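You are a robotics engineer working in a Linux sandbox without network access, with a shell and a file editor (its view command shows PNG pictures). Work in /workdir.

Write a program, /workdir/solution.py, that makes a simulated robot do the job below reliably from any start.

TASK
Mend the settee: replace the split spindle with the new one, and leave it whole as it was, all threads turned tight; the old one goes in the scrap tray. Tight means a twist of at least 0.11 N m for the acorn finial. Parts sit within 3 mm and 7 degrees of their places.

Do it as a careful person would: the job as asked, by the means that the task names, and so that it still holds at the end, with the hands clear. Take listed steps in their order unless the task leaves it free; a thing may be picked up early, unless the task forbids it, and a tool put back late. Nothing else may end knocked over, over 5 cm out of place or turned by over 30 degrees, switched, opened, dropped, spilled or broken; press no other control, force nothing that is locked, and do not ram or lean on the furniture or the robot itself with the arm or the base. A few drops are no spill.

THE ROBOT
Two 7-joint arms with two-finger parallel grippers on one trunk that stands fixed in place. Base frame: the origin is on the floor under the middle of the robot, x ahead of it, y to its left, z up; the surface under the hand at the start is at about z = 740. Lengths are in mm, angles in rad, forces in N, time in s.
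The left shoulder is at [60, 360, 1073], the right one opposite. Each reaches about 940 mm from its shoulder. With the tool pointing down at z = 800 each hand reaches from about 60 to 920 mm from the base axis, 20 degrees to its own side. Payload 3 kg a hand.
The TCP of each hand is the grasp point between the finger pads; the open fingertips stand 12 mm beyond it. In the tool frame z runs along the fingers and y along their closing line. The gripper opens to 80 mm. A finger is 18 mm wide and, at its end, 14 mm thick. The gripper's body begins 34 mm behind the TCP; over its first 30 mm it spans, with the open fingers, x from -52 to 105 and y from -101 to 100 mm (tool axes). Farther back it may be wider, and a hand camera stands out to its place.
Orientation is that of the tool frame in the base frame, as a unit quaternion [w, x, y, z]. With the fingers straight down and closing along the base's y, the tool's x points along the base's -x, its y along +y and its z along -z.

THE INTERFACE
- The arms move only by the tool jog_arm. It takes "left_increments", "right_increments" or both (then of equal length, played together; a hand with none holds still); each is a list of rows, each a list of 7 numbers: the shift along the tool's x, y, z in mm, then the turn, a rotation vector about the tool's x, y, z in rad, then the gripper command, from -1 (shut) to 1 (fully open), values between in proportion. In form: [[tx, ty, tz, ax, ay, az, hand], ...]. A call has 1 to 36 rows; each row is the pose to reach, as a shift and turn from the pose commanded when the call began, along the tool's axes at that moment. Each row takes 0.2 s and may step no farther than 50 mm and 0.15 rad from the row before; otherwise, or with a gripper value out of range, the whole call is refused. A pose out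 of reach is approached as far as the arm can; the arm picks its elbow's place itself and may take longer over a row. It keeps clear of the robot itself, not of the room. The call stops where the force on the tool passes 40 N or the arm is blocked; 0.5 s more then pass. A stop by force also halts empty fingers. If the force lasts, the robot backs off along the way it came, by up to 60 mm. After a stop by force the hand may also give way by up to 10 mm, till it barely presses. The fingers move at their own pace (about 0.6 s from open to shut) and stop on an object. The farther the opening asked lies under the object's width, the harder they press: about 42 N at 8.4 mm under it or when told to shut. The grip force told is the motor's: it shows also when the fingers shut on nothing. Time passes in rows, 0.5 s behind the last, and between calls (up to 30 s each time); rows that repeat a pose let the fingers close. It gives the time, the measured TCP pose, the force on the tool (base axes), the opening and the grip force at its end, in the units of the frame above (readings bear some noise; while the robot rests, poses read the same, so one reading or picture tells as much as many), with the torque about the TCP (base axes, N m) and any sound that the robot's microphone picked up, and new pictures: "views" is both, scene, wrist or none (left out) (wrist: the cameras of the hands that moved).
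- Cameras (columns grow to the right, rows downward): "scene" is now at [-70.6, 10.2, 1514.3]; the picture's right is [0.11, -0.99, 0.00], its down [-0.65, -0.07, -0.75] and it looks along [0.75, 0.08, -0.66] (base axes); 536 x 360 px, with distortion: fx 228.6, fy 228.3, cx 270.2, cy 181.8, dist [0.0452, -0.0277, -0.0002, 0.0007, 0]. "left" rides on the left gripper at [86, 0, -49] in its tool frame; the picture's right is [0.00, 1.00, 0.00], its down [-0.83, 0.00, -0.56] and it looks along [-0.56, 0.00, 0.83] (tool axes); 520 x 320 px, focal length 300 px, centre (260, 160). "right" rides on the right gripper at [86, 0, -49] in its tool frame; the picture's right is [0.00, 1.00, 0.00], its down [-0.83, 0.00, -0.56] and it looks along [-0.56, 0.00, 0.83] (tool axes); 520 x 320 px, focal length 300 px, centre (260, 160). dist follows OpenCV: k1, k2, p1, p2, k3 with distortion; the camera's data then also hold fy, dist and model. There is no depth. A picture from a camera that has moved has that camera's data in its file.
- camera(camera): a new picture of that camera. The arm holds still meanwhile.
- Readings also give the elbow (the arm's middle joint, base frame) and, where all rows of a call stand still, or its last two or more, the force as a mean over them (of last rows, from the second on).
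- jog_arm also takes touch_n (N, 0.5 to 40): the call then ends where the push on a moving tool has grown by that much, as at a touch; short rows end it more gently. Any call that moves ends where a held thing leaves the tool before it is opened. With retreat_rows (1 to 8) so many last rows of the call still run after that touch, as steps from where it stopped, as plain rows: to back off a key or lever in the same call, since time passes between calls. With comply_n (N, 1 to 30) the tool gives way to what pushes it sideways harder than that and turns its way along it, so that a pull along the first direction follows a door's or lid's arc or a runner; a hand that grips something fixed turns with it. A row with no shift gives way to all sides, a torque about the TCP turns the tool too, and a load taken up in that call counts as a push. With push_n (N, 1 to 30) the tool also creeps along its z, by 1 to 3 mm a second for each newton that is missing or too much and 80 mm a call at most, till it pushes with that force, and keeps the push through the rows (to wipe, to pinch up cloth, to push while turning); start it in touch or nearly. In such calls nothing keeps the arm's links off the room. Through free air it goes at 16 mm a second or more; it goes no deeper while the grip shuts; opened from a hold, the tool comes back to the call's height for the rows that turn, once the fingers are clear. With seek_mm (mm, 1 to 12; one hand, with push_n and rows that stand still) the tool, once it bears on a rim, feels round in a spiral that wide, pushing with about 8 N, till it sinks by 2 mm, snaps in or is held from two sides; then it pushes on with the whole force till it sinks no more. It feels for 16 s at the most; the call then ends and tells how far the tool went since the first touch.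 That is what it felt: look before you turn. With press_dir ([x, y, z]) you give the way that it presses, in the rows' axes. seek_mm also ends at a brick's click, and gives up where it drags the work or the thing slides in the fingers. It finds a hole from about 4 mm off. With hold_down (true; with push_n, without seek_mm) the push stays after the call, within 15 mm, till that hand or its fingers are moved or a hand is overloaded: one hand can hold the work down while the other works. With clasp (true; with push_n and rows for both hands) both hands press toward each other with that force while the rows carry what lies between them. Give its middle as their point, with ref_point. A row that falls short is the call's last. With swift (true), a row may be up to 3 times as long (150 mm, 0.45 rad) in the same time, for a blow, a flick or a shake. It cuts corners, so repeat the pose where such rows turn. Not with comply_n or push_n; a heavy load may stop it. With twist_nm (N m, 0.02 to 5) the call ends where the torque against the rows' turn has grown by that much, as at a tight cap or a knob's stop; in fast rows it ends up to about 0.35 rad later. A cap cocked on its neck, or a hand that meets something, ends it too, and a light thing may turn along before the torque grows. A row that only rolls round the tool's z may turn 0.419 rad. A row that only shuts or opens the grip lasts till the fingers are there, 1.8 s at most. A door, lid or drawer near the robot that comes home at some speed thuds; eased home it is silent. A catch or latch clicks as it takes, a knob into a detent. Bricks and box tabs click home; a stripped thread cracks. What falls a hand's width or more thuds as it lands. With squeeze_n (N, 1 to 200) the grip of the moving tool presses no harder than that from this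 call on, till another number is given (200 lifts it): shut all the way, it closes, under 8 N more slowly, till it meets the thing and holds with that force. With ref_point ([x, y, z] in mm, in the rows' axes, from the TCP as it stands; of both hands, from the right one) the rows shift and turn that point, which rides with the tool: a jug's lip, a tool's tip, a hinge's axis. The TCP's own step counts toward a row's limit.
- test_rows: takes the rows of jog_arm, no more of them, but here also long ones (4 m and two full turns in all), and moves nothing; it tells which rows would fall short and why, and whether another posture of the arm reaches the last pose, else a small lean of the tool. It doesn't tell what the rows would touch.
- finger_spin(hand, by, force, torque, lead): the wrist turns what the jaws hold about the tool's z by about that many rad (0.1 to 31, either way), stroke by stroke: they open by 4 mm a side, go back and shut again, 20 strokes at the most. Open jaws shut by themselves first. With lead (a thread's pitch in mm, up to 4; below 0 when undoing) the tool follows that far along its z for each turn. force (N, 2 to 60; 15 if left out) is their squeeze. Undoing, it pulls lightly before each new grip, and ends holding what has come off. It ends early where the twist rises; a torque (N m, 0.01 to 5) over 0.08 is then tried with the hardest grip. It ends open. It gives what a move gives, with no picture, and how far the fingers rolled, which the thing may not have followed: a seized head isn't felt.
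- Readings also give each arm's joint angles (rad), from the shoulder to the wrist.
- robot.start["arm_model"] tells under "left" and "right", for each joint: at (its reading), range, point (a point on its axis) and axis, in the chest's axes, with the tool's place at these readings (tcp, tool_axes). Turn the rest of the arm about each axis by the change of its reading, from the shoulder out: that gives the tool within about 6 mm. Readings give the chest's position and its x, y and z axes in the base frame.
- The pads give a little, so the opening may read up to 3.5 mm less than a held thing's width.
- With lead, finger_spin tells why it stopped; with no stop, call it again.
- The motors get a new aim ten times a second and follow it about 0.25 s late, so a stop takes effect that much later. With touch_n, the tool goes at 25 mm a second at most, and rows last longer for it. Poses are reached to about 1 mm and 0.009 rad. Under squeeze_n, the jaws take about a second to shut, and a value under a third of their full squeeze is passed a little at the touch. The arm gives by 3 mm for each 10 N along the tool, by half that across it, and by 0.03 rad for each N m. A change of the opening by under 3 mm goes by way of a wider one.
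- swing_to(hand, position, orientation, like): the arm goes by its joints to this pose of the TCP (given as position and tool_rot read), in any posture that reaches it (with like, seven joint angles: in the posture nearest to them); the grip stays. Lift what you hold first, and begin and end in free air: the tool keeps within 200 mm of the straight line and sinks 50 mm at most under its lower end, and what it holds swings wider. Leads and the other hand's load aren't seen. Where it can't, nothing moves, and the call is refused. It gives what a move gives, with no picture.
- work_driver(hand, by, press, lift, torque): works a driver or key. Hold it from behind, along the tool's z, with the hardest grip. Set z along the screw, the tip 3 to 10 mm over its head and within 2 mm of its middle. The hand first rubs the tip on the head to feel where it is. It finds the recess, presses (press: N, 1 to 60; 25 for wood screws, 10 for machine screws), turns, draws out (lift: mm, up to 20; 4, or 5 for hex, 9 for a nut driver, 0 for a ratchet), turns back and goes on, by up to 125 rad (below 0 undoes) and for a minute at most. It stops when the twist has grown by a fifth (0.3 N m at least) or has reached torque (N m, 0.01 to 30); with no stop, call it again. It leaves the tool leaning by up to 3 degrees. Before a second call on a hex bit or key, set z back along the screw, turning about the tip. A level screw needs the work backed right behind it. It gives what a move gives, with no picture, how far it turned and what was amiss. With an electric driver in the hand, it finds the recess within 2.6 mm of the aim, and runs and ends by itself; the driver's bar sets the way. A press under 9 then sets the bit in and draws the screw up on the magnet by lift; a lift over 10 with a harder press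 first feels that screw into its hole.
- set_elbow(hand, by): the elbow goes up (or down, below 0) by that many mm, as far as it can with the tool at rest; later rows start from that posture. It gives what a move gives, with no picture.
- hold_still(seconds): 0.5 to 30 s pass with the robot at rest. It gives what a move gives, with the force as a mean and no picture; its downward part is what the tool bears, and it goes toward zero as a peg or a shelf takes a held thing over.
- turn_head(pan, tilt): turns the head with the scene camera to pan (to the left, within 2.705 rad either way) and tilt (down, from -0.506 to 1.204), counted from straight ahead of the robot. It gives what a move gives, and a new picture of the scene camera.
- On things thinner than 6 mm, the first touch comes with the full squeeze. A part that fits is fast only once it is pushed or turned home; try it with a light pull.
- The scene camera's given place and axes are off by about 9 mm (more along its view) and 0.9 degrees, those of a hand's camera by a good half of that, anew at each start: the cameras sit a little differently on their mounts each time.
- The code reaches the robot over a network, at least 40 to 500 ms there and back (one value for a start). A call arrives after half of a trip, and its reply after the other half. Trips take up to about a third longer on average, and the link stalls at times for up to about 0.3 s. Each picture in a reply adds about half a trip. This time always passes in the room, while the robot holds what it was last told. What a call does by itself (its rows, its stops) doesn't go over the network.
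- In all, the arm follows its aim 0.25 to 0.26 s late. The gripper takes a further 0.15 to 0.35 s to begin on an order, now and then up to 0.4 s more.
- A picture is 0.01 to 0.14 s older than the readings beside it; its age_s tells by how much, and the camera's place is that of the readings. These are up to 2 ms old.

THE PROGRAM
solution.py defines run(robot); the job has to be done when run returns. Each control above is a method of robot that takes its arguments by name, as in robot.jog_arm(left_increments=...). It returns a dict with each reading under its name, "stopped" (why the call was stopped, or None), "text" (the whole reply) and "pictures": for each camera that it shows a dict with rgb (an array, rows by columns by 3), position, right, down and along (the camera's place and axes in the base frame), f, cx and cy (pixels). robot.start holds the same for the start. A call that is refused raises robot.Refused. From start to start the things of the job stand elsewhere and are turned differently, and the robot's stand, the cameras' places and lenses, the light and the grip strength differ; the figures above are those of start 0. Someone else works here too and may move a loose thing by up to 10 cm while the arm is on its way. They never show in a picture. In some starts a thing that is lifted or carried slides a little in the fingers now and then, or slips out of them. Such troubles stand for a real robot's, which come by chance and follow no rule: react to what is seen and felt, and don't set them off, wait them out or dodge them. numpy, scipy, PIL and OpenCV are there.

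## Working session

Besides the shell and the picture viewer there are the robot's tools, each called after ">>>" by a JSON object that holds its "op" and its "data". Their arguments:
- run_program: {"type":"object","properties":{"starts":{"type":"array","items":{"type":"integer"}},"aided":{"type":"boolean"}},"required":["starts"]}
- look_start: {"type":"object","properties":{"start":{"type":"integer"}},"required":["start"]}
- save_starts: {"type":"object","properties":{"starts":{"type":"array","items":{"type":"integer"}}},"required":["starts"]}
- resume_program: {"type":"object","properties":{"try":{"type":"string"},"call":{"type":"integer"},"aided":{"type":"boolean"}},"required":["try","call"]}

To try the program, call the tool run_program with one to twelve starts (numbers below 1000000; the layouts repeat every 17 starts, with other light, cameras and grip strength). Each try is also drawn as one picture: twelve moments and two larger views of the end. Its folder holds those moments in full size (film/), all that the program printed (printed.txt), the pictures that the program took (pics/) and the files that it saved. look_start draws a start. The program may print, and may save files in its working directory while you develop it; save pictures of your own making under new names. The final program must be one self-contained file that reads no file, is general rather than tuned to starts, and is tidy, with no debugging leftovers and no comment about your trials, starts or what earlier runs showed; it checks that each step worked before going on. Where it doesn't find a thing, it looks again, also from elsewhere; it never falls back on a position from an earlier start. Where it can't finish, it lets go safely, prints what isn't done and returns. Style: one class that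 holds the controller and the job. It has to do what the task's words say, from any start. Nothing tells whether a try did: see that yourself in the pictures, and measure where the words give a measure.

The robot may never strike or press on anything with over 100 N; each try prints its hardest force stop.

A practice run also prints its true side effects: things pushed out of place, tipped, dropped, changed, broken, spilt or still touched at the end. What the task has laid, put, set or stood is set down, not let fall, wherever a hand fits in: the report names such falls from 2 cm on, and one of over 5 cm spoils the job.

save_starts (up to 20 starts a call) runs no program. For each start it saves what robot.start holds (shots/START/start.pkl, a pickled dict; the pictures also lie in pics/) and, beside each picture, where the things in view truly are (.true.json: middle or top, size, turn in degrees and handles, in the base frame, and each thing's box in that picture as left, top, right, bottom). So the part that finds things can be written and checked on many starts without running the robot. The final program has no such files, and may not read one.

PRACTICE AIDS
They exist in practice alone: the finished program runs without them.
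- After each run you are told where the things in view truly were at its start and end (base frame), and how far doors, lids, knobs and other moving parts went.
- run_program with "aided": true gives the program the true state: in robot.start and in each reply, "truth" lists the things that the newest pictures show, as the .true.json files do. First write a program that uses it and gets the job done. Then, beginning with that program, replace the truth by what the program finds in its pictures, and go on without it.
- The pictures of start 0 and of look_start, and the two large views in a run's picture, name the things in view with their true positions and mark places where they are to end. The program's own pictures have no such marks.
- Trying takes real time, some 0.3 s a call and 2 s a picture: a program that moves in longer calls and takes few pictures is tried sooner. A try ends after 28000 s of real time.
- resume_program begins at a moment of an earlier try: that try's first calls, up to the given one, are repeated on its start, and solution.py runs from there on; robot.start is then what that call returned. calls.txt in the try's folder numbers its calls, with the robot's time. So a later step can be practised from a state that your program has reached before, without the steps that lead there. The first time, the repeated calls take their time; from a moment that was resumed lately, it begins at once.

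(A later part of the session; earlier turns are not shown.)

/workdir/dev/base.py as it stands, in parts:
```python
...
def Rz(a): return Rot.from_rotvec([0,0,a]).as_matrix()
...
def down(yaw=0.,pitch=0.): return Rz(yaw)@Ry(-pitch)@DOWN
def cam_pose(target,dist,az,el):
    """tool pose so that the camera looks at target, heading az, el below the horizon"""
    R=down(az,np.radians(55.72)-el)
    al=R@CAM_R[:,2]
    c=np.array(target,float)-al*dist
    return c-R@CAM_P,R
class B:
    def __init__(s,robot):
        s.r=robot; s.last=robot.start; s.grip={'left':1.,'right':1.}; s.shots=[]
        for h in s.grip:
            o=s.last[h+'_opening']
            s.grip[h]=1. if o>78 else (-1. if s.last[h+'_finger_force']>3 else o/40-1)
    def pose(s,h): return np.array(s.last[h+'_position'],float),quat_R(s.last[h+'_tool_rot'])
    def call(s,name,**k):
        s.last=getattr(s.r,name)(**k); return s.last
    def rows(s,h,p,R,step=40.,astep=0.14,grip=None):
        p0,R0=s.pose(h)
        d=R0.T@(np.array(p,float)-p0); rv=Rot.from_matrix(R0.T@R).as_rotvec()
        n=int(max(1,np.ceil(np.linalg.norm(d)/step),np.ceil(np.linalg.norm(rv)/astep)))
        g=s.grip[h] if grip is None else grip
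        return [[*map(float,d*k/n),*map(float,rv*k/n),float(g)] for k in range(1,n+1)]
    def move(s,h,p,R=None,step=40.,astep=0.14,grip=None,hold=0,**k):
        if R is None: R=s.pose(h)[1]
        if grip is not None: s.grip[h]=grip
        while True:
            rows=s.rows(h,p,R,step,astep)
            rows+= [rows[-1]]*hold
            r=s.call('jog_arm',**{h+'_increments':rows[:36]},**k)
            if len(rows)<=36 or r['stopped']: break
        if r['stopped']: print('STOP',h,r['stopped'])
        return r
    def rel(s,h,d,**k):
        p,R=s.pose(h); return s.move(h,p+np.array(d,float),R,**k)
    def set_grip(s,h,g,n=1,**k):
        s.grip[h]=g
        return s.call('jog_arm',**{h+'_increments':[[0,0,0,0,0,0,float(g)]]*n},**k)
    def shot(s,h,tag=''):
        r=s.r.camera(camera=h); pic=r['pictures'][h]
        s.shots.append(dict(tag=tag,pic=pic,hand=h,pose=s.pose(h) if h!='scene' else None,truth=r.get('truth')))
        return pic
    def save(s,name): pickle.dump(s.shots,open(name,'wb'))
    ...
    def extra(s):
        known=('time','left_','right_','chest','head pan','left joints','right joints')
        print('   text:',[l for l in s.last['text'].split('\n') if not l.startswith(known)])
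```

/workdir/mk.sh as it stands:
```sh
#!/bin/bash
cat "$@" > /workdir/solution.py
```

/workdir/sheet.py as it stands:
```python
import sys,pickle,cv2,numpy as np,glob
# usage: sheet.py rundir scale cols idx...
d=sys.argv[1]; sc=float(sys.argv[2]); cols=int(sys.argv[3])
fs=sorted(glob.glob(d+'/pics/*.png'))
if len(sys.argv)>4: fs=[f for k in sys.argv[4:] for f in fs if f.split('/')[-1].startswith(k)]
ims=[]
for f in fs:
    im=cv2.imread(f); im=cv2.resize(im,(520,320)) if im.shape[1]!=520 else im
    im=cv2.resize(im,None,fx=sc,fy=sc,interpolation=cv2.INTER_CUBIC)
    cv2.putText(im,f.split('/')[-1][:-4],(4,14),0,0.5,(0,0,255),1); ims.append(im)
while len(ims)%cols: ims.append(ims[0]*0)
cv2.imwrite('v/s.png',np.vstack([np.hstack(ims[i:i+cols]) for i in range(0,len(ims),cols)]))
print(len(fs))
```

View /workdir/v/s.png

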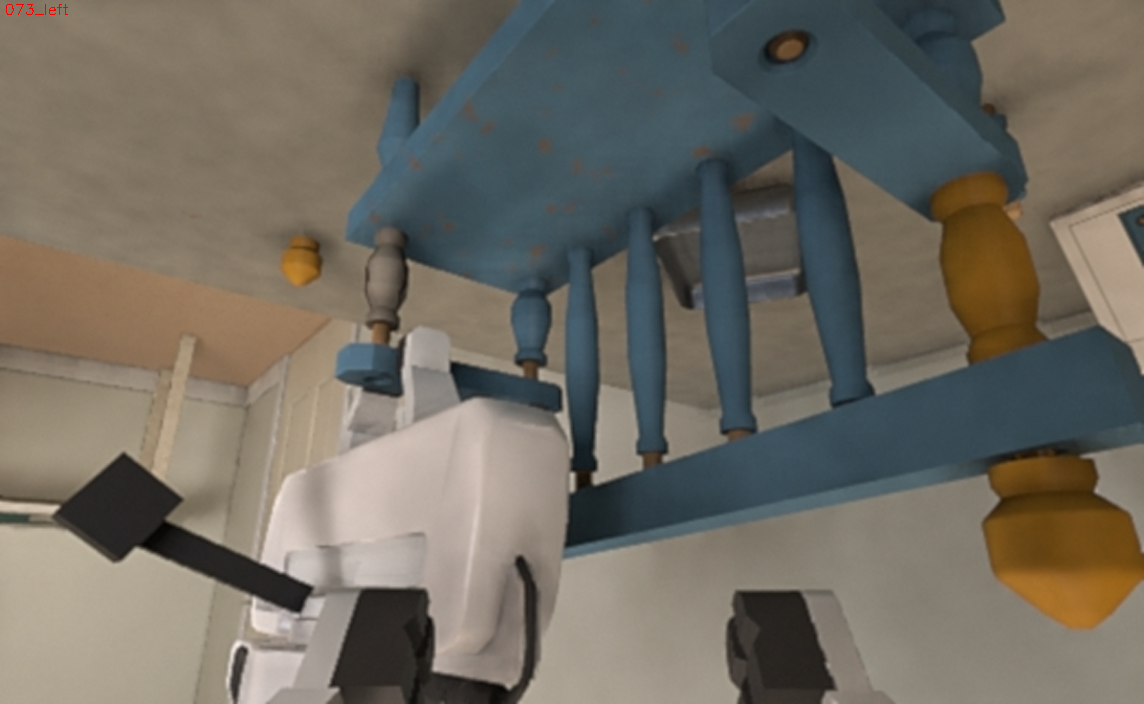

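```bash
cd /workdir; cat > dev/e6.py <<'EOF'
def run(robot):
    b=B(robot); h='right'
    np.set_printoptions(precision=2,suppress=True)
    pc,Rc=b.pose(h)
    def go(p,R=None,step=40,hold=0,tag='',**k):
        nonlocal pc,Rc
        if R is None: R=Rc
        d=Rc.T@(np.array(p,float)-pc); rv=Rot.from_matrix(Rc.T@R).as_rotvec()
        n=int(max(1,np.ceil(np.linalg.norm(d)/step),np.ceil(np.linalg.norm(rv)/.14)))
        rows=[[*map(float,d*k/n),*map(float,rv*k/n),1.] for k in range(1,n+1)]
        rows+=[rows[-1]]*hold
        b.call('jog_arm',right_increments=rows,**k)
        pc=np.array(p,float); Rc=R
        pm,Rm=b.pose(h)
        print(tag,'err',pm-pc,'rot mrad',Rot.from_matrix(Rm@Rc.T).as_rotvec()*1000,'F',b.last['right_wrist_force'],b.last['right_ft_torque'])
    def still(t):
        b.call('hold_still',seconds=t); pm,Rm=b.pose(h); print('  still',pm-pc,Rot.from_matrix(Rm@Rc.T).as_rotvec()*1000, b.last.get('right_mean force'))
    go([450,-250,900],tag='far'); still(.5); still(1); still(2)
    for d in ([0.5,0,0],)*4+([-0.5,0,0],)*5+([0,0.5,0],)*4+([0,-0.5,0],)*5+([0,0,-1],)*3+([0,0,1],)*4:
        go(pc+d,tag=str(d))
    still(2)
    go(pc+[0,0,-40],step=10,tag='down'); still(1)
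    go(pc+[0,0,40],step=10,tag='up'); still(1)
    go(pc+[0,0,-40],step=5,tag='down'); still(1)
    go(pc+[200,0,200],tag='far');still(1)
    go(pc,down(0.7),tag='turn');still(1)
    go(pc+[0,0,-40],step=5,tag='down'); still(1)
    b.call('swing_to',hand=h,position=[450,-250,1000],orientation=[0,0,1,0]); pc=np.array([450,-250,1000.]);Rc=down(0); b.extra(); still(.5); still(1)
    r=robot.test_rows(right_increments=[[0,0,0,0,0,3,1],[-600,0,0,0,0,3,1]]); print(r)
EOF
./mk.sh dev/base.py dev/e6.py
```

```text
(no output)
```

>>> {"op": "run_program", "data": {"starts": [4]}}

```text
start 4: the program ran to its end; ended at 54 s after 46 calls; force stops 0; side effects: none; picture: runs/007_start4/film.png
truly, at the start (base frame, mm): settee seat middle [477.0, 6.0, 851.0], turned -90.0 degrees; long back rod middle [517.0, 68.0, 878.0], turned -90.0 degrees; long back rod middle [517.0, 26.0, 878.0], turned -90.0 degrees; long back rod middle [516.0, -16.0, 878.0], turned -90.0 degrees; long back rod middle [516.0, -58.0, 878.0], turned -90.0 degrees; spindle middle [437.0, 111.0, 847.0], turned -90.0 degrees; spindle middle [687.0, 78.0, 774.0], turned 32.0 degrees; arm rest middle [477.0, 111.0, 876.0], turned -90.0 degrees; post bobbin middle [517.0, 110.0, 907.0], turned -90.0 degrees; arm rest middle [476.0, -99.0, 876.0], turned -90.0 degrees; post bobbin middle [516.0, -100.0, 907.0], turned -90.0 degrees; crest rail middle [516.0, 5.0, 943.0], turned -90.0 degrees; acorn finial middle [517.0, 110.0, 972.0], turned -90.0 degrees; acorn finial middle [516.0, -100.0, 972.0], turned -90.0 degrees; split spindle middle [436.0, -99.0, 847.0], turned -90.0 degrees; doll scrap tray top [693.0, -96.0, 744.0], turned -31.0 degrees
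truly, at the end (base frame, mm): settee seat middle [477.0, 6.0, 851.0], turned -90.0 degrees; long back rod middle [517.0, 68.0, 878.0], turned -90.0 degrees; long back rod middle [517.0, 26.0, 878.0], turned -90.0 degrees; long back rod middle [516.0, -16.0, 878.0], turned -90.0 degrees; long back rod middle [516.0, -58.0, 878.0], turned -90.0 degrees; spindle middle [437.0, 111.0, 847.0], turned -90.0 degrees; spindle middle [687.0, 78.0, 774.0], turned 32.0 degrees; arm rest middle [477.0, 111.0, 876.0], turned -90.0 degrees; post bobbin middle [517.0, 110.0, 907.0], turned -90.0 degrees; arm rest middle [476.0, -99.0, 876.0], turned -90.0 degrees; post bobbin middle [516.0, -100.0, 907.0], turned -90.0 degrees; crest rail middle [516.0, 5.0, 943.0], turned -90.0 degrees; acorn finial middle [517.0, 110.0, 972.0], turned -90.0 degrees; acorn finial middle [516.0, -100.0, 972.0], turned -90.0 degrees; split spindle middle [436.0, -99.0, 847.0], turned -90.0 degrees; doll scrap tray top [693.0, -96.0, 744.0], turned -31.0 degrees
0.5] rot mrad [0. 0. 0.] F [0.3, 0.1, 0.1] [-0.01, 0.01, 0.02]
[0, -0.5, 0] err [-0.5  0.6 -0.6] rot mrad [0. 0. 0.] F [0.1, -0.8, 0.2] [0.03, -0.01, 0.0]
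[0, -0.5, 0] err [-0.2  0.1 -0.6] rot mrad [0. 0. 0.] F [-0.2, 0.3, 0.3] [0.02, -0.02, 0.01]
[0, -0.5, 0] err [ 0.4  0.7 -0.5] rot mrad [0. 0. 0.] F [-0.1, -0.3, -0.4] [0.01, -0.01, 0.01]
[0, -0.5, 0] err [ 0.3  0.3 -0.4] rot mrad [0. 0. 0.] F [0.4, -0.5, -0.5] [-0.01, 0.02, 0.02]
[0, 0, -1] err [0.3 0.4 0.6] rot mrad [0. 0. 0.] F [0.0, -0.7, 0.1] [0.0, 0.03, -0.02]
[0, 0, -1] err [0.4 0.3 0.5] rot mrad [0. 0. 0.] F [0.2, -0.3, 0.1] [-0.01, -0.01, 0.01]
[0, 0, -1] err [0.5 0.1 0.6] rot mrad [0. 0. 0.] F [-0.8, -0.5, -0.3] [0.0, 0.0, -0.03]
[0, 0, 1] err [0.3 0.1 0.6] rot mrad [0. 0. 0.] F [0.4, 0.2, 0.6] [0.0, -0.02, 0.03]
[0, 0, 1] err [-0.4 -0.9  0.8] rot mrad [0. 0. 0.] F [0.0, 0.0, -0.8] [0.04, 0.01, 0.01]
[0, 0, 1] err [-0.4 -0.8 -0.3] rot mrad [0. 0. 0.] F [0.2, 0.3, 0.0] [-0.01, 0.0, 0.0]
[0, 0, 1] err [ 0.1 -0.7  0.2] rot mrad [0. 0. 0.] F [0.0, 0.0, -0.6] [0.02, -0.01, 0.01]
  still [ 0.  -0.7  0.1] [0. 0. 0.] [-0.2, -0.09, 0.07]
down err [ 0.5 -0.6  0. ] rot mrad [0. 0. 0.] F [0.2, 0.0, 0.7] [-0.01, 0.0, -0.01]
  still [ 0.8 -0.7 -0.2] [0. 0. 0.] [0.12, 0.16, -0.11]
up err [-0.2 -0.5 -0.3] rot mrad [0. 0. 2.] F [0.6, -0.2, -1.0] [0.0, 0.02, -0.02]
  still [-0.2 -0.6 -0.5] [0. 0. 0.] [-0.03, 0.01, 0.11]
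down err [-0.3 -0.9 -0.4] rot mrad [0. 0. 0.] F [0.3, -0.3, 0.4] [0.01, -0.03, -0.01]
  still [-0.4 -0.9 -0.3] [0. 0. 0.] [0.0, 0.16, -0.06]
far err [-1.5  2.2  0.4] rot mrad [0. 2. 0.] F [-0.3, 0.3, -0.1] [0.0, 0.03, -0.01]
  still [-2.   2.3  0.2] [0. 0. 0.] [-0.11, 0.06, -0.06]
turn err [-0.3  0.1  0.4] rot mrad [0.   0.   4.89] F [-0.2, 0.8, 0.0] [-0.01, -0.04, -0.02]
  still [-0.3  0.2  0.3] [0.   0.   2.33] [-0.1, -0.01, 0.21]
down err [-1.1 -0.7 -0.7] rot mrad [0.   0.   2.33] F [-0.7, 0.0, 0.8] [-0.01, 0.01, -0.01]
  still [-1.2 -0.7 -0.8] [0.   0.   2.33] [0.05, -0.15, -0.14]
   text: []
  still [-0.1 -0.1 -0.3] [0. 0. 0.] [-0.02, -0.04, 0.0]
  still [-0.1 -0.5 -0.2] [0. 0. 0.] [0.01, -0.08, -0.11]
{'stopped': None, 'text': 'right hand would fall short: row 1, 2 (row 1: joint 2, 7 at its end (1 is at the shoulder); short by 1.0 mm and 0.244 rad; no clear posture reaches the last pose from here)', 'right hand would fall short': 'row 1, 2 (row 1: joint 2, 7 at its end (1 is at the shoulder); short by 1.0 mm and 0.244 rad; no clear posture reaches the last pose from here)', 'pictures': {}}
```

```bash
cd /workdir; head -20 runs/007_start4/printed.txt | cut -c1-75
```

```text
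far err [-1.3  0.7 -0.9] rot mrad [0. 0. 0.] F [-0.2, 0.1, -0.3] [0.02, -0.
  still [-1.1  0.7 -0.6] [0. 0. 0.] [-0.12, 0.03, 0.04]
  still [-1.1  0.7 -0.7] [0. 0. 0.] [0.03, 0.15, 0.06]
  still [-1.1  0.7 -0.7] [0. 0. 0.] [-0.21, -0.06, 0.03]
[0.5, 0, 0] err [-0.5  0.6 -0.8] rot mrad [0. 0. 0.] F [0.4, -0.4, 0.0] [0.
[0.5, 0, 0] err [-0.9 -0.4  0.5] rot mrad [0. 0. 0.] F [-0.3, -0.1, 0.2] [0
[0.5, 0, 0] err [-0.4 -0.3  0.2] rot mrad [0. 0. 0.] F [0.8, -0.1, 0.4] [0.
[0.5, 0, 0] err [-0.9 -0.3  0.4] rot mrad [0. 0. 0.] F [-0.3, 0.2, -0.5] [-
[-0.5, 0, 0] err [-0.4 -0.3  0.4] rot mrad [0. 0. 0.] F [-0.3, 0.8, -0.9] [
[-0.5, 0, 0] err [ 0.1 -0.3  0.3] rot mrad [0. 0. 0.] F [0.1, -0.5, -0.5] [
[-0.5, 0, 0] err [-0.2 -1.3  0.4] rot mrad [0. 0. 0.] F [-0.7, 0.5, -0.6] [
[-0.5, 0, 0] err [ 0.  -0.3 -0.6] rot mrad [0. 0. 0.] F [-0.8, 0.2, 0.2] [-
[-0.5, 0, 0] err [-0.3 -0.4 -0.4] rot mrad [0. 0. 0.] F [-0.9, -1.3, 0.3] [
[0, 0.5, 0] err [-0.4  0.2  0.5] rot mrad [0. 0. 0.] F [-0.4, -0.4, -0.3] [
[0, 0.5, 0] err [-0.1 -0.2 -0.6] rot mrad [0. 0. 0.] F [-0.6, -0.5, 0.5] [0
[0, 0.5, 0] err [-0.2  0.1 -0.7] rot mrad [0. 0. 0.] F [0.2, 0.0, 0.9] [-0.
[0, 0.5, 0] err [ 0.6 -0.5 -0.6] rot mrad [0. 0. 0.] F [-0.5, -0.1, 0.2] [0
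[0, -0.5, 0] err [-0.5  0.1 -0.5] rot mrad [0. 0. 0.] F [0.3, 0.1, 0.1] [-0
[0, -0.5, 0] err [-0.5  0.6 -0.6] rot mrad [0. 0. 0.] F [0.1, -0.8, 0.2] [0
[0, -0.5, 0] err [-0.2  0.1 -0.6] rot mrad [0. 0. 0.] F [-0.2, 0.3, 0.3] [0
```

```bash
cd /workdir; python3 - <<'EOF'
s=open('dev/base.py').read()
s=s.replace("""        for h in s.grip:
""","""        s.cmd={h:s.pose(h) for h in s.grip}
        np.set_printoptions(precision=2,suppress=True)
        for h in s.grip:
""",1)
s=s.replace("""        s.last=getattr(s.r,name)(**k); return s.last""","""        s.last=getattr(s.r,name)(**k)
        if name in('finger_spin','swing_to'): s.cmd[k['hand']]=s.pose(k['hand'])
        return s.last""")
s=s.replace("""        p0,R0=s.pose(h)
        d=R0.T""","""        p0,R0=s.cmd[h]
        d=R0.T""")
s=s.replace("""        if R is None: R=s.pose(h)[1]
        if grip""","""        if R is None: R=s.cmd[h][1]
        if grip""")
s=s.replace("""            if len(rows)<=36 or r['stopped']: break
""","""            p0,R0=s.cmd[h]; l=rows[:36][-1]
            s.cmd[h]=s.pose(h) if (r['stopped'] or 'push_n' in k or 'comply_n' in k) else (p0+R0@np.array(l[:3]),R0@Rot.from_rotvec(l[3:6]).as_matrix())
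            if len(rows)<=36 or r['stopped']: break
""")
s=s.replace("p,R=s.pose(h); return s.move(h,p+np.array(d,float),R,**k)","p,R=s.cmd[h]; return s.move(h,p+np.array(d,float),R,**k)")
s+='''    def settle(s,h,tol=0.7,n=5):
        p,R=s.cmd[h]
        for i in range(n):
            pm,Rm=s.pose(h); e=pm-p; er=Rot.from_matrix(Rm@R.T).as_rotvec()
            if np.linalg.norm(e)<tol and np.linalg.norm(er)<0.006: break
            s.cmd[h]=(p+0.6*e,Rot.from_rotvec(0.6*er).as_matrix()@R); s.move(h,p,R)
    def z(s,h,*names):
        s.shot(h); T=s.shots[-1]['truth']
        print('    ',' | '.join(f"{t['name'][:6]} {t['centre'][0]:.0f},{t['centre'][1]:.0f} z{t['foot_top_z'][0]:.0f}-{t['foot_top_z'][1]:.0f} y{t['yaw']:.0f} t{t['tilt']}" for t in T if t['name'] in names))
    def show(s,h,tag=''):
        r=s.last
        print(f"[{r['time']:.1f}] {tag} p",r[h+'_position'],'F',r.get(h+'_mean force',r[h+'_wrist_force']),'T',r[h+'_ft_torque'],'op',r[h+'_opening'],(r['stopped'] or '')[:60])
'''
open('dev/base.py','w').write(s)
EOF
cat > dev/e7.py <<'EOF'
def run(robot):
    b=B(robot); h='right'
    r=b.call('finger_spin',hand=h,by=-6.283*1.75,lead=-1.25,force=25); b.show(h); b.extra()
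    b.grip[h]=0.2
    b.rel(h,[0,0,80]); b.move(h,[450,-300,1060]); b.move(h,[450,-300,1060],down(1.5)); b.move(h,[450,-300,1060],down(0))
    b.z(h,'acorn finial','settee seat')
    h='left'; b.z(h,'acorn finial','settee seat')
    b.move(h,[480,112,1060],down(0),grip=0.2); b.z(h,'acorn finial','settee seat')
    F=np.array([t['centre'] for t in b.shots[-1]['truth'] if t['name']=='acorn finial' and t['centre'][1]>0][0]); F[2]=974
    b.move(h,F+[0,0,40],down(0));b.settle(h); b.move(h,F,down(0),step=15);b.settle(h)
    r=b.call('finger_spin',hand=h,by=-6.283,lead=-1.25,force=25); b.show(h); b.extra()
    b.grip[h]=0.2
    b.rel(h,[0,0,80]); b.move(h,[450,300,1060]); b.move(h,[450,300,1060],down(1.5)); b.move(h,[450,300,1060],down(0)); 
    p,R=cam_pose([460,-100,870],330,-0.9,0.3); b.move(h,p+[0,0,100],R); b.move(h,p,R); b.z(h,'acorn finial','settee seat','arm rest','post bobbin')
EOF
./mk.sh dev/base.py dev/e7.py
```

```text
(no output)
```

>>> {"op": "resume_program", "data": {"try": "003_start4", "call": 11, "aided": true}}

```text
start 4: the program ran to its end; ended at 235 s after 24 calls; force stops 0; side effects: none; picture: runs/008_start4/film.png
truly, at the start (base frame, mm): settee seat middle [477.0, 6.0, 851.0], turned -90.0 degrees; long back rod middle [517.0, 68.0, 878.0], turned -90.0 degrees; long back rod middle [517.0, 26.0, 878.0], turned -90.0 degrees; long back rod middle [516.0, -16.0, 878.0], turned -90.0 degrees; long back rod middle [516.0, -58.0, 878.0], turned -90.0 degrees; spindle middle [437.0, 111.0, 847.0], turned -90.0 degrees; spindle middle [687.0, 78.0, 774.0], turned 32.0 degrees; arm rest middle [477.0, 111.0, 876.0], turned -90.0 degrees; post bobbin middle [517.0, 110.0, 907.0], turned -90.0 degrees; arm rest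 middle [476.0, -99.0, 876.0], turned -90.0 degrees; post bobbin middle [516.0, -100.0, 907.0], turned -90.0 degrees; crest rail middle [516.0, 5.0, 943.0], turned -90.0 degrees; acorn finial middle [517.0, 110.0, 972.0], turned -90.0 degrees; acorn finial middle [516.0, -100.0, 972.0], turned -90.0 degrees; split spindle middle [436.0, -99.0, 847.0], turned -90.0 degrees; doll scrap tray top [693.0, -96.0, 744.0], turned -31.0 degrees
truly, at the end (base frame, mm): settee seat middle [477.0, 8.0, 851.0], turned -89.0 degrees; long back rod middle [516.0, 71.0, 878.0], turned -89.0 degrees; long back rod middle [516.0, 29.0, 878.0], turned -89.0 degrees; long back rod middle [517.0, -13.0, 878.0], turned -89.0 degrees; long back rod middle [518.0, -55.0, 878.0], turned -89.0 degrees; spindle middle [435.0, 111.0, 847.0], turned -89.0 degrees; arm rest middle [475.0, 112.0, 876.0], turned -89.0 degrees; post bobbin middle [515.0, 113.0, 907.0], turned -89.0 degrees; arm rest middle [479.0, -98.0, 876.0], turned -89.0 degrees; post bobbin middle [519.0, -97.0, 907.0], turned -89.0 degrees; crest rail middle [517.0, 8.0, 943.0], turned -89.0 degrees; acorn finial middle [515.0, 113.0, 973.0], turned -89.0 degrees; acorn finial middle [519.0, -97.0, 978.0], turned -178.0 degrees; split spindle middle [439.0, -98.0, 847.0], turned -89.0 degrees; doll scrap tray top [693.0, -96.0, 744.0], turned -31.0 degrees; scrap tray middle [693.0, -96.0, 752.0], turned -31.0 degrees
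[164.9]  p [517.2, -97.9, 981.3] F [-0.04, 0.01, 0.12] T [-0.01, -0.03, -0.02] op 41.9 
   text: ['fingers rolled: -10.996', 'strokes: 5']
     settee 477,7 z740-962 y-90 t0 | acorn  516,112 z954-989 y-90 t0 | acorn  517,-98 z960-995 y-179 t0
     settee 477,7 z740-962 y-90 t0 | acorn  516,112 z954-989 y-90 t0 | acorn  517,-98 z960-995 y-179 t0
     settee 477,7 z740-962 y-90 t0 | acorn  516,112 z954-989 y-90 t0 | acorn  517,-98 z960-995 y-179 t0
[222.6]  p [515.2, 113.3, 974.4] F [-0.08, 0.15, 0.1] T [-0.01, 0.02, 0.05] op 42.4 
   text: ['fingers rolled: -6.283', 'strokes: 4']
     settee 477,8 z740-962 y-89 t0 | arm re 475,112 z870-882 y-89 t0 | post b 515,113 z882-932 y-89 t0 | arm re 479,-98 z870-882 y-89 t0 | post b 519,-97 z882-932 y-89 t0 | acorn  515,113 z956-991 y-89 t0 | acorn  519,-97 z960-995 y-178 t0
```

```bash
cd /workdir; tail -1 runs/008_start4/calls.txt; cat > dev/e8.py <<'EOF'
def run(robot):
    b=B(robot); h='right'
    a=np.radians(-89)
    post=np.array([518.7,-97.2,876.])
    Rs=Rz(a); az=a+np.pi/2
    G=post+Rs@np.array([0,-66,2.])
    R0=down(az)
    b.move(h,G+[0,0,150],R0,grip=0.2); b.move(h,G+[0,0,30],R0,hold=1); b.settle(h); b.move(h,G,R0,step=10); b.settle(h); b.show(h)
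    b.set_grip(h,-1,squeeze_n=200); b.show(h)
    def pose(lift,tilt,swing):
        Q=Rz(swing)@Rot.from_rotvec(Rs@np.array([-np.radians(tilt),0,0])).as_matrix()
        return post+[0,0,lift]+Q@(G-post),Q@R0
    for l,t in [(3,0),(5,0),(6,0),(6,2),(6,4),(6,5),(6,6),(6,7),(6,8),(6,9)]:
        b.move(h,*pose(l,t,0),step=1,astep=0.01,hold=3); b.show(h,(l,t)); b.z('left','settee seat','arm rest','split spindle')
EOF
./mk.sh dev/base.py dev/e8.py
```

```text
35 234.8 s camera
```

>>> {"op": "resume_program", "data": {"try": "008_start4", "call": 35, "aided": true}}

```text
start 4: the program ran to its end; ended at 261 s after 27 calls; force stops 0; side effects: doll arm is still touched; doll crest is still touched; doll finial is still touched; picture: runs/009_start4/film.png
truly, at the start (base frame, mm): settee seat middle [477.0, 6.0, 851.0], turned -90.0 degrees; long back rod middle [517.0, 68.0, 878.0], turned -90.0 degrees; long back rod middle [517.0, 26.0, 878.0], turned -90.0 degrees; long back rod middle [516.0, -16.0, 878.0], turned -90.0 degrees; long back rod middle [516.0, -58.0, 878.0], turned -90.0 degrees; spindle middle [437.0, 111.0, 847.0], turned -90.0 degrees; spindle middle [687.0, 78.0, 774.0], turned 32.0 degrees; arm rest middle [477.0, 111.0, 876.0], turned -90.0 degrees; post bobbin middle [517.0, 110.0, 907.0], turned -90.0 degrees; arm rest middle [476.0, -99.0, 876.0], turned -90.0 degrees; post bobbin middle [516.0, -100.0, 907.0], turned -90.0 degrees; crest rail middle [516.0, 5.0, 943.0], turned -90.0 degrees; acorn finial middle [517.0, 110.0, 972.0], turned -90.0 degrees; acorn finial middle [516.0, -100.0, 972.0], turned -90.0 degrees; split spindle middle [436.0, -99.0, 847.0], turned -90.0 degrees; doll scrap tray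 top [693.0, -96.0, 744.0], turned -31.0 degrees
truly, at the end (base frame, mm): settee seat middle [481.0, 8.0, 856.0], turned -93.0 degrees; long back rod middle [527.0, 68.0, 878.0], turned -93.0 degrees; long back rod middle [524.0, 26.0, 878.0], turned -93.0 degrees; long back rod middle [522.0, -15.0, 878.0], turned -93.0 degrees; long back rod middle [520.0, -57.0, 878.0], turned -93.0 degrees; spindle middle [446.0, 114.0, 856.0], turned -93.0 degrees; arm rest middle [488.0, 112.0, 880.0], turned -93.0 degrees; post bobbin middle [531.0, 110.0, 907.0], turned -93.0 degrees; arm rest middle [479.0, -100.0, 888.0], turned -90.0 degrees; post bobbin middle [522.0, -100.0, 913.0], turned -92.0 degrees; crest rail middle [531.0, 5.0, 946.0], turned -93.0 degrees; acorn finial middle [538.0, 110.0, 973.0], turned -92.0 degrees; split spindle middle [435.0, -97.0, 856.0], turned -94.0 degrees; doll scrap tray top [693.0, -96.0, 744.0], turned -31.0 degrees; scrap tray middle [693.0, -96.0, 752.0], turned -31.0 degrees
[241.0]  p [452.9, -97.9, 877.7] F [0.5, 0.1, 0.9] T [-0.01, 0.0, -0.01] op 48.0 
[242.7]  p [453.1, -97.9, 877.8] F [0.19, 0.06, 0.07] T [-0.01, 0.0, 0.01] op 25.6 
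[244.7] (3, 0) p [451.9, -98.9, 880.1] F [0.23, 0.0, -0.54] T [-0.02, 0.03, 0.03] op 25.6 
     settee 476,6 z740-962 y-89 t0 | arm re 474,111 z870-882 y-88 t0 | arm re 478,-99 z872-885 y-90 t0 | split  438,-99 z813-881 y-90 t0
[246.6] (5, 0) p [452.8, -98.7, 882.0] F [-0.35, -0.45, -0.51] T [-0.01, 0.04, -0.02] op 25.6 
     settee 476,6 z740-962 y-89 t0 | arm re 474,111 z870-882 y-88 t0 | arm re 479,-99 z874-887 y-90 t0 | split  438,-99 z813-881 y-90 t0
[248.2] (6, 0) p [451.9, -98.9, 883.7] F [0.05, 0.09, -0.78] T [0.0, 0.02, 0.0] op 25.6 
     settee 476,6 z740-962 y-89 t0 | arm re 474,111 z870-882 y-89 t0 | arm re 478,-99 z876-888 y-90 t0 | split  438,-99 z813-881 y-90 t0
[250.3] (6, 2) p [451.7, -98.6, 885.5] F [-0.04, 0.24, -0.37] T [-0.01, -0.02, 0.01] op 25.6 
     settee 476,6 z740-962 y-89 t0 | arm re 474,110 z870-882 y-89 t0 | arm re 478,-98 z875-891 y-89 t2 | split  438,-99 z813-881 y-90 t0
[252.4] (6, 4) p [452.0, -98.5, 887.3] F [0.72, -0.38, -0.98] T [-0.06, -0.28, 0.0] op 25.6 
     settee 477,6 z740-964 y-89 t1 | arm re 475,111 z870-883 y-89 t1 | arm re 478,-98 z874-894 y-90 t4 | split  438,-99 z814-882 y-90 t1
[254.1] (6, 5) p [452.2, -98.2, 888.4] F [1.07, 0.19, -0.4] T [0.0, -0.32, -0.02] op 25.6 
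     settee 477,7 z740-965 y-90 t2 | arm re 478,111 z870-885 y-90 t2 | arm re 478,-98 z874-895 y-90 t5 | split  437,-98 z815-884 y-91 t2
[255.8] (6, 6) p [452.6, -98.1, 889.9] F [1.12, -0.03, -0.62] T [-0.01, -0.27, 0.02] op 25.6 
     settee 478,8 z740-967 y-91 t3 | arm re 481,112 z870-887 y-91 t3 | arm re 478,-98 z874-897 y-90 t6 | split  437,-97 z817-886 y-92 t3
[257.5] (6, 7) p [452.4, -99.0, 891.2] F [0.18, 1.33, -0.43] T [-0.01, -0.2, 0.03] op 25.5 
     settee 479,8 z739-969 y-92 t4 | arm re 484,112 z869-889 y-91 t4 | arm re 478,-99 z874-899 y-90 t7 | split  436,-97 z818-888 y-93 t5
[259.2] (6, 8) p [451.9, -99.9, 891.8] F [1.19, 1.27, -1.71] T [0.0, -0.29, 0.01] op 25.5 
     settee 479,7 z739-970 y-92 t5 | arm re 485,112 z869-890 y-92 t5 | arm re 478,-100 z873-900 y-89 t7 | split  435,-97 z819-889 y-93 t6
[260.9] (6, 9) p [452.8, -99.9, 893.2] F [0.51, -0.21, -0.89] T [0.02, -0.26, -0.08] op 25.5 
     settee 481,8 z739-972 y-93 t6 | arm re 488,112 z869-892 y-93 t6 | arm re 479,-100 z873-902 y-90 t9 | split  435,-97 z821-891 y-94 t7
```

```bash
cd /workdir; cat > dev/e9.py <<'EOF'
def run(robot):
    b=B(robot); h='right'
    p,R=cam_pose([460,-100,870],330,-0.9,0.25); b.move('left',p+[0,0,100],R); b.move('left',p,R)
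    a=np.radians(-89.7)
    post=np.array([517.8,-97.0,876.])
    Rs=Rz(a); az=a+np.pi/2
    G=post+Rs@np.array([0,-70,7.])
    R0=down(az,np.radians(12))
    b.move(h,G+[0,0,150],R0,grip=0.2); b.move(h,G+[0,0,30],R0,hold=1); b.settle(h); b.move(h,G,R0,step=10); b.settle(h); b.show(h)
    b.set_grip(h,-1,squeeze_n=200); b.show(h)
    def pose(lift,tilt,swing):
        Q=Rz(np.radians(swing))@Rot.from_rotvec(Rs@np.array([-np.radians(tilt),0,0])).as_matrix()
        return post+[0,0,lift]+Q@(G-post),Q@R0
    for l,t,sw in [(5,0,0),(9,0,0),(10.5,0,0),(10.5,1.5,0),(10.5,2.5,0),(10.5,2.5,5),(10.5,2.5,12),(10.5,2.5,20),(5,0,28),(4,0,36),(4,0,44),(3,0,52),(0,0,52)]:
        b.move(h,*pose(l,t,sw),step=2,astep=0.03,hold=3); b.show(h,(l,t,sw)); b.z('left','settee seat','arm rest','split spindle')
    b.set_grip(h,0.2,2); b.rel(h,[0,0,60]); b.z('left','settee seat','arm rest','split spindle','crest rail','long back rod')
EOF
./mk.sh dev/base.py dev/e9.py
```

```text
(no output)
```

>>> {"op": "resume_program", "data": {"try": "005_start4", "call": 37, "aided": true}}

```text
start 4: the program ran to its end; ended at 347 s after 41 calls; force stops 0; side effects: none; picture: runs/010_start4/film.png
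truly, at the start (base frame, mm): settee seat middle [477.0, 6.0, 851.0], turned -90.0 degrees; long back rod middle [517.0, 68.0, 878.0], turned -90.0 degrees; long back rod middle [517.0, 26.0, 878.0], turned -90.0 degrees; long back rod middle [516.0, -16.0, 878.0], turned -90.0 degrees; long back rod middle [516.0, -58.0, 878.0], turned -90.0 degrees; spindle middle [437.0, 111.0, 847.0], turned -90.0 degrees; spindle middle [687.0, 78.0, 774.0], turned 32.0 degrees; arm rest middle [477.0, 111.0, 876.0], turned -90.0 degrees; post bobbin middle [517.0, 110.0, 907.0], turned -90.0 degrees; arm rest middle [476.0, -99.0, 876.0], turned -90.0 degrees; post bobbin middle [516.0, -100.0, 907.0], turned -90.0 degrees; crest rail middle [516.0, 5.0, 943.0], turned -90.0 degrees; acorn finial middle [517.0, 110.0, 972.0], turned -90.0 degrees; acorn finial middle [516.0, -100.0, 972.0], turned -90.0 degrees; split spindle middle [436.0, -99.0, 847.0], turned -90.0 degrees; doll scrap tray top [693.0, -96.0, 744.0], turned -31.0 degrees
truly, at the end (base frame, mm): settee seat middle [477.0, 6.0, 851.0], turned -90.0 degrees; long back rod middle [517.0, 69.0, 878.0], turned -90.0 degrees; long back rod middle [517.0, 27.0, 878.0], turned -90.0 degrees; long back rod middle [517.0, -14.0, 878.0], turned -90.0 degrees; long back rod middle [518.0, -57.0, 878.0], turned -89.0 degrees; spindle middle [437.0, 111.0, 847.0], turned -90.0 degrees; spindle middle [687.0, 78.0, 774.0], turned 32.0 degrees; arm rest middle [476.0, 111.0, 876.0], turned -89.0 degrees; post bobbin middle [516.0, 111.0, 907.0], turned -90.0 degrees; arm rest middle [493.0, -130.0, 873.0], turned -38.0 degrees; post bobbin middle [518.0, -99.0, 909.0], turned -52.0 degrees; crest rail middle [517.0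, 7.0, 949.0], turned -90.0 degrees; acorn finial middle [516.0, 111.0, 974.0], turned -89.0 degrees; acorn finial middle [450.0, -300.0, 757.0], turned -89.0 degrees; split spindle middle [438.0, -99.0, 847.0], turned -90.0 degrees; doll scrap tray top [693.0, -96.0, 744.0], turned -31.0 degrees
re 477,-98 z881-896 y-90 t2 | split  437,-98 z813-881 y-90 t0
[326.8] (10.5, 2.5, 0) p [448.1, -98.8, 897.5] F [0.04, -0.14, -2.93] T [-0.03, 0.16, -0.03] op 25.4 
     settee 477,7 z740-963 y-90 t0 | arm re 476,111 z870-882 y-90 t0 | arm re 477,-99 z881-898 y-90 t3 | split  437,-98 z813-881 y-90 t0
[328.9] (10.5, 2.5, 5) p [448.2, -103.4, 897.6] F [0.1, -0.87, -1.91] T [-0.01, 0.14, -0.06] op 25.4 
     settee 477,7 z740-963 y-90 t0 | arm re 476,111 z870-882 y-90 t0 | arm re 477,-101 z881-898 y-85 t3 | split  437,-98 z813-881 y-90 t0
[331.2] (10.5, 2.5, 12) p [450.1, -112.5, 897.2] F [-0.01, 0.3, -2.22] T [-0.04, 0.11, 0.06] op 25.4 
     settee 477,7 z740-962 y-90 t0 | arm re 476,111 z870-882 y-90 t0 | arm re 478,-107 z881-898 y-78 t2 | split  437,-98 z813-881 y-90 t0
[333.5] (10.5, 2.5, 20) p [453.3, -121.2, 897.3] F [0.12, -0.19, -0.76] T [0.0, 0.02, 0.01] op 25.4 
     settee 477,7 z740-962 y-90 t0 | arm re 476,111 z870-882 y-89 t0 | arm re 480,-111 z881-898 y-70 t3 | split  438,-98 z813-881 y-90 t0
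[336.1] (5, 0, 28) p [457.5, -132.0, 889.3] F [-0.73, 1.51, 0.21] T [-0.01, 0.01, 0.14] op 25.4 
     settee 477,6 z740-962 y-89 t0 | arm re 476,111 z870-882 y-89 t0 | arm re 483,-118 z877-889 y-62 t0 | split  438,-99 z813-881 y-90 t0
[338.4] (4, 0, 36) p [461.9, -139.2, 887.7] F [0.48, -0.87, -0.3] T [0.02, 0.03, -0.08] op 25.4 
     settee 477,6 z740-962 y-90 t0 | arm re 476,111 z870-882 y-89 t0 | arm re 485,-122 z875-888 y-54 t0 | split  438,-99 z813-881 y-90 t0
[340.7] (4, 0, 44) p [468.5, -146.3, 887.6] F [0.15, -0.02, -0.21] T [-0.02, 0.02, 0.01] op 25.4 
     settee 477,6 z740-962 y-89 t0 | arm re 476,111 z870-882 y-89 t0 | arm re 489,-126 z875-888 y-46 t0 | split  438,-99 z813-881 y-90 t0
[343.0] (3, 0, 52) p [474.9, -153.0, 887.0] F [0.13, 0.23, -0.1] T [-0.02, 0.03, 0.01] op 25.4 
     settee 477,6 z740-962 y-90 t0 | arm re 476,111 z870-882 y-89 t0 | arm re 493,-130 z874-886 y-38 t0 | split  438,-99 z813-881 y-90 t0
[344.7] (0, 0, 52) p [474.9, -153.2, 884.3] F [0.21, -0.08, -0.3] T [-0.03, -0.01, 0.01] op 25.4 
     settee 477,6 z740-962 y-90 t0 | arm re 476,111 z870-882 y-89 t0 | arm re 493,-130 z871-884 y-38 t0 | split  438,-99 z813-881 y-90 t0
     settee 477,6 z740-962 y-90 t0 | long b 517,69 z813-943 y-90 t0 | long b 517,27 z813-943 y-90 t0 | long b 517,-14 z813-943 y-90 t0 | long b 518,-57 z813-943 y-89 t0 | arm re 476,111 z870-882 y-89 t0 | arm re 493,-130 z862-885 y-38 t5 | crest  517,7 z932-966 y-90 t3 | split  438,-99 z813-881 y-90 t0
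```

```bash
cd /workdir; head -12 runs/010_start4/printed.txt | cut -c1-170; L=$(ls runs/010_start4/pics | grep left.png | cut -c1-3 | tail -14 | tr '\n' ' '); set -- $L; python3 sheet.py runs/010_start4 1.4 2 ${5} ${7} ${13} ${14}
```

```text
[317.0]  p [448.1, -97.3, 882.7] F [0.5, 0.7, 0.8] T [-0.01, 0.0, -0.01] op 48.2 
[318.7]  p [447.9, -97.5, 882.7] F [-0.01, 0.14, 0.18] T [-0.03, 0.01, 0.0] op 25.4 
[320.6] (5, 0, 0) p [448.2, -97.2, 887.9] F [-0.1, -0.36, -0.42] T [0.0, 0.03, -0.06] op 25.4 
     settee 477,7 z740-962 y-90 t0 | arm re 476,112 z870-882 y-89 t0 | arm re 477,-97 z875-887 y-90 t0 | split  437,-98 z813-881 y-90 t0
[322.3] (9, 0, 0) p [447.8, -98.4, 892.5] F [-0.28, 0.54, -1.57] T [-0.01, 0.09, 0.04] op 25.4 
     settee 477,7 z740-962 y-90 t0 | arm re 476,112 z870-882 y-89 t0 | arm re 477,-98 z880-892 y-90 t0 | split  437,-98 z813-881 y-90 t0
[323.8] (10.5, 0, 0) p [447.7, -98.5, 893.7] F [0.09, 0.3, -2.41] T [-0.02, 0.12, 0.02] op 25.4 
     settee 476,7 z740-962 y-90 t0 | arm re 476,112 z870-882 y-90 t0 | arm re 477,-98 z881-893 y-90 t0 | split  437,-98 z813-881 y-90 t0
[325.3] (10.5, 1.5, 0) p [448.4, -98.7, 895.4] F [-0.09, 0.08, -2.5] T [-0.01, 0.12, 0.0] op 25.4 
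     settee 477,7 z740-962 y-90 t0 | arm re 476,112 z870-882 y-89 t0 | arm re 477,-98 z881-896 y-90 t2 | split  437,-98 z813-881 y-90 t0
[326.8] (10.5, 2.5, 0) p [448.1, -98.8, 897.5] F [0.04, -0.14, -2.93] T [-0.03, 0.16, -0.03] op 25.4 
     settee 477,7 z740-963 y-90 t0 | arm re 476,111 z870-882 y-90 t0 | arm re 477,-99 z881-898 y-90 t3 | split  437,-98 z813-881 y-90 t0
4
```

View /workdir/v/s.png

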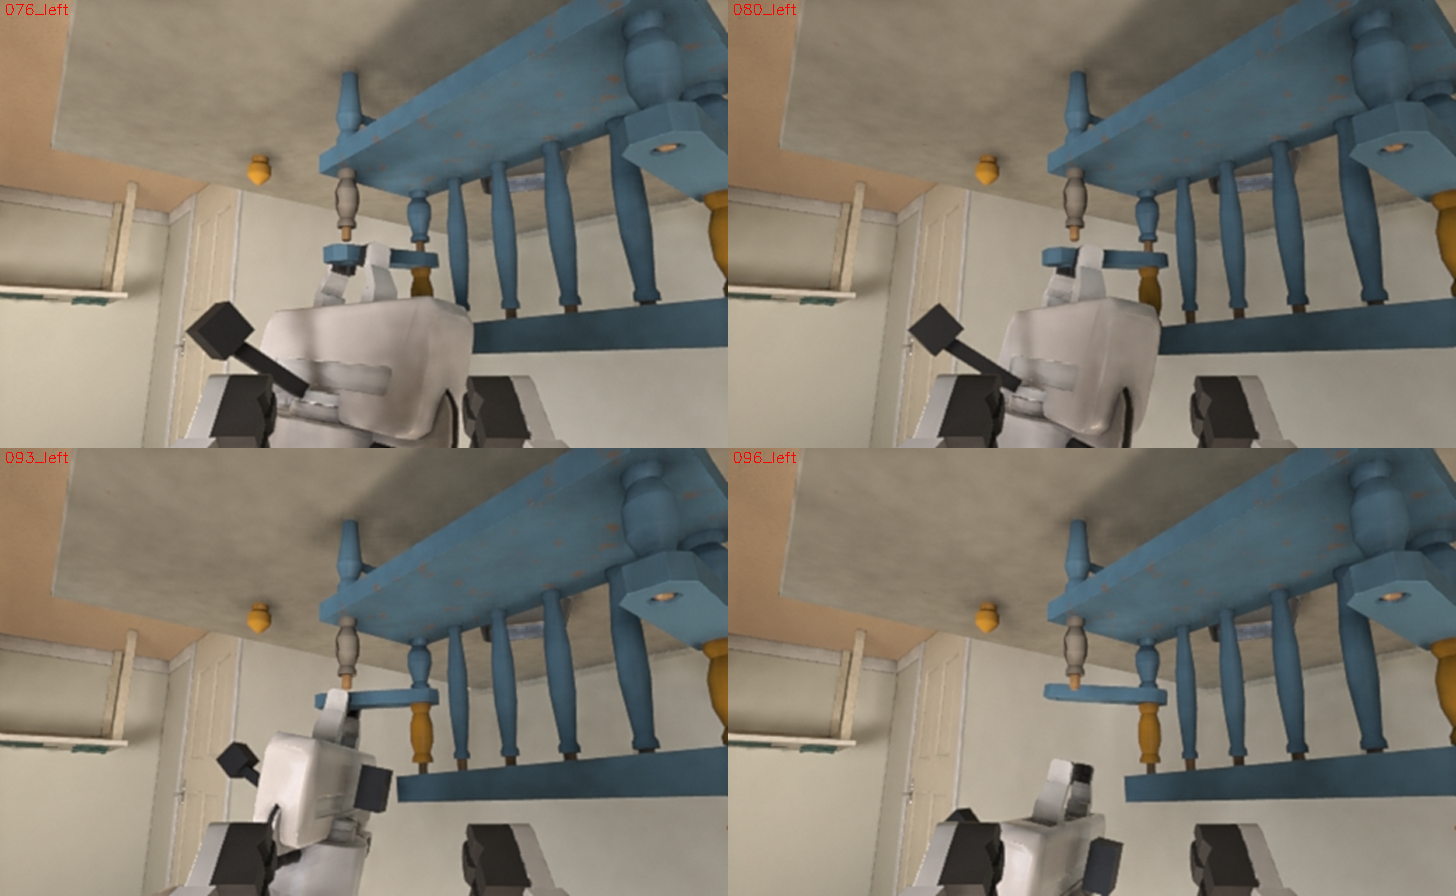

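```bash
cd /workdir; tail -1 runs/010_start4/calls.txt; cat > dev/e10.py <<'EOF'
def run(robot):
    b=B(robot); h='right'
    W=lambda x,y,z: np.array([477.3+y,6.3-x,z])
    b.move('left',[400,400,1100],down(0))
    def view(tgt,d,aa,el,tag='',up=1090):
        p,R=cam_pose(tgt,d,aa,el)
        p0,_=b.pose(h)
        b.move(h,[p0[0],p0[1],max(up,p0[2])]); b.move(h,[p[0],p[1],max(up,p[2])],R); b.move(h,p,R,step=25,hold=2); b.shot(h,tag)
    b.rel(h,[-30,0,100])
    S=W(105,-40,858); R=down(0,np.radians(25))
    b.move(h,S-R[:,2]*70,R,grip=-0.1); b.settle(h); b.move(h,S,R,step=10); b.settle(h); b.show(h); b.shot(h,'pre')
    b.set_grip(h,-1,squeeze_n=25); b.show(h); b.shot(h,'held')
    b.move(h,S+[0,0,8],step=2,hold=3); b.show(h); b.move(h,S+[0,0,25],step=3,hold=3); b.show(h); b.shot(h,'out'); b.z(h,'split spindle','settee seat')
    b.move(h,[400,-200,1050]); b.move(h,[380,-200,800]); b.move(h,[380,-200,770],step=3,touch_n=2); b.show(h); b.set_grip(h,0.2,2); b.z(h,'split spindle'); b.rel(h,[-20,0,60]); b.set_grip(h,1)
    for tgt,d,aa,el in [(W(0,0,880),360,0,0.7),(W(0,0,880),340,0.8,0.6),(W(0,0,880),330,-0.4,1.1),(W(0,0,880),330,1.5,1.0),(W(0,0,880),330,0.3,1.4)]:
        view(tgt,d,aa,el,'wide')
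    view(W(105,-40,825),120,0,0.95,'hole')
    view(W(105,40,955),120,0.3,0.5,'post')
    view(W(105,40,900),210,0.0,0.0,'side')
    view(W(-105,40,940),210,0.0,0.0,'side')
    view(W(-105,-40,840),150,0.0,0.0,'side')
    view(W(0,0,850),260,0.0,0.05,'side')
    view(W(100,0,840),240,1.5,0.05,'side')
    view([450,-300,757],130,0.0,0.2,'finial')
    view([687,78,774],140,1.2,0.2,'spindle',1120)
    b.rel(h,[0,0,250])
    b.save('shots.pkl')
EOF
./mk.sh dev/base.py dev/e10.py
```

```text
78 347.3 s camera
```

>>> {"op": "resume_program", "data": {"try": "010_start4", "call": 78, "aided": true}}

```text
start 4: the program ran to its end; ended at 454 s after 82 calls; force stops 3, the hardest at 48 N; side effects: none; picture: runs/011_start4/film.png
truly, at the start (base frame, mm): settee seat middle [477.0, 6.0, 851.0], turned -90.0 degrees; long back rod middle [517.0, 68.0, 878.0], turned -90.0 degrees; long back rod middle [517.0, 26.0, 878.0], turned -90.0 degrees; long back rod middle [516.0, -16.0, 878.0], turned -90.0 degrees; long back rod middle [516.0, -58.0, 878.0], turned -90.0 degrees; spindle middle [437.0, 111.0, 847.0], turned -90.0 degrees; spindle middle [687.0, 78.0, 774.0], turned 32.0 degrees; arm rest middle [477.0, 111.0, 876.0], turned -90.0 degrees; post bobbin middle [517.0, 110.0, 907.0], turned -90.0 degrees; arm rest middle [476.0, -99.0, 876.0], turned -90.0 degrees; post bobbin middle [516.0, -100.0, 907.0], turned -90.0 degrees; crest rail middle [516.0, 5.0, 943.0], turned -90.0 degrees; acorn finial middle [517.0, 110.0, 972.0], turned -90.0 degrees; acorn finial middle [516.0, -100.0, 972.0], turned -90.0 degrees; split spindle middle [436.0, -99.0, 847.0], turned -90.0 degrees; doll scrap tray top [693.0, -96.0, 744.0],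 turned -31.0 degrees
truly, at the end (base frame, mm): settee seat middle [483.0, 13.0, 851.0], turned -95.0 degrees; long back rod middle [528.0, 72.0, 878.0], turned -95.0 degrees; long back rod middle [525.0, 31.0, 878.0], turned -95.0 degrees; long back rod middle [521.0, -11.0, 878.0], turned -95.0 degrees; long back rod middle [518.0, -53.0, 878.0], turned -94.0 degrees; spindle middle [453.0, 126.0, 849.0], turned -97.0 degrees; arm rest middle [493.0, 122.0, 878.0], turned -102.0 degrees; post bobbin middle [532.0, 114.0, 908.0], turned -101.0 degrees; arm rest middle [486.0, -123.0, 876.0], turned -43.0 degrees; post bobbin middle [514.0, -95.0, 907.0], turned -56.0 degrees; crest rail middle [523.0, 10.0, 943.0], turned -95.0 degrees; acorn finial middle [532.0, 115.0, 974.0], turned -95.0 degrees; acorn finial middle [450.0, -300.0, 757.0], turned -89.0 degrees; split spindle middle [382.0, -201.0, 774.0], turned -90.0 degrees; doll scrap tray top [693.0, -96.0, 744.0], turned -31.0 degrees; spares block middle [580.0, 255.0, 751.0], turned -90.0 degrees
[360.4]  p [437.6, -98.6, 858.0] F [-0.2, -0.5, 0.4] T [0.03, 0.04, -0.01] op 36.2 
[362.1]  p [437.1, -98.7, 857.8] F [-0.08, -0.09, -0.17] T [0.0, -0.02, 0.0] op 17.8 
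[364.2]  p [437.7, -98.9, 864.7] F [0.1, -1.58, -0.23] T [-0.07, 0.0, 0.0] op 17.8 
[366.5]  p [436.7, -99.1, 882.0] F [-0.2, -0.22, -0.02] T [-0.01, 0.03, 0.02] op 17.8 
     settee 478,6 z740-962 y-89 t0 | split  438,-99 z837-905 y-90 t0
STOP right stopped in row 7 (right hand): the force on the tool changed by as much as was asked; the commanded pose now lies on the row's line, as far along as the tool got
[373.0]  p [380.9, -201.1, 784.5] F [-0.4, 0.9, -0.8] T [-0.03, -0.02, -0.02] op 17.8 stopped in row 7 (right hand): the force on the tool changed
     split  382,-201 z740-808 y-90 t0
STOP right stopped in row 1 (right hand): the force on the tool passed its limit at 48 N (the readings are from after the stop); the commanded pose is now the measured one
STOP right stopped in row 10 (right hand): the force on the tool passed its limit at 44 N (the readings are from after the stop); the commanded pose is now the measured one
STOP right stopped in row 4 (right hand): the force on the tool passed its limit at 40 N (the readings are from after the stop) (hand on the other arm); the commanded pose is now the measured one
```

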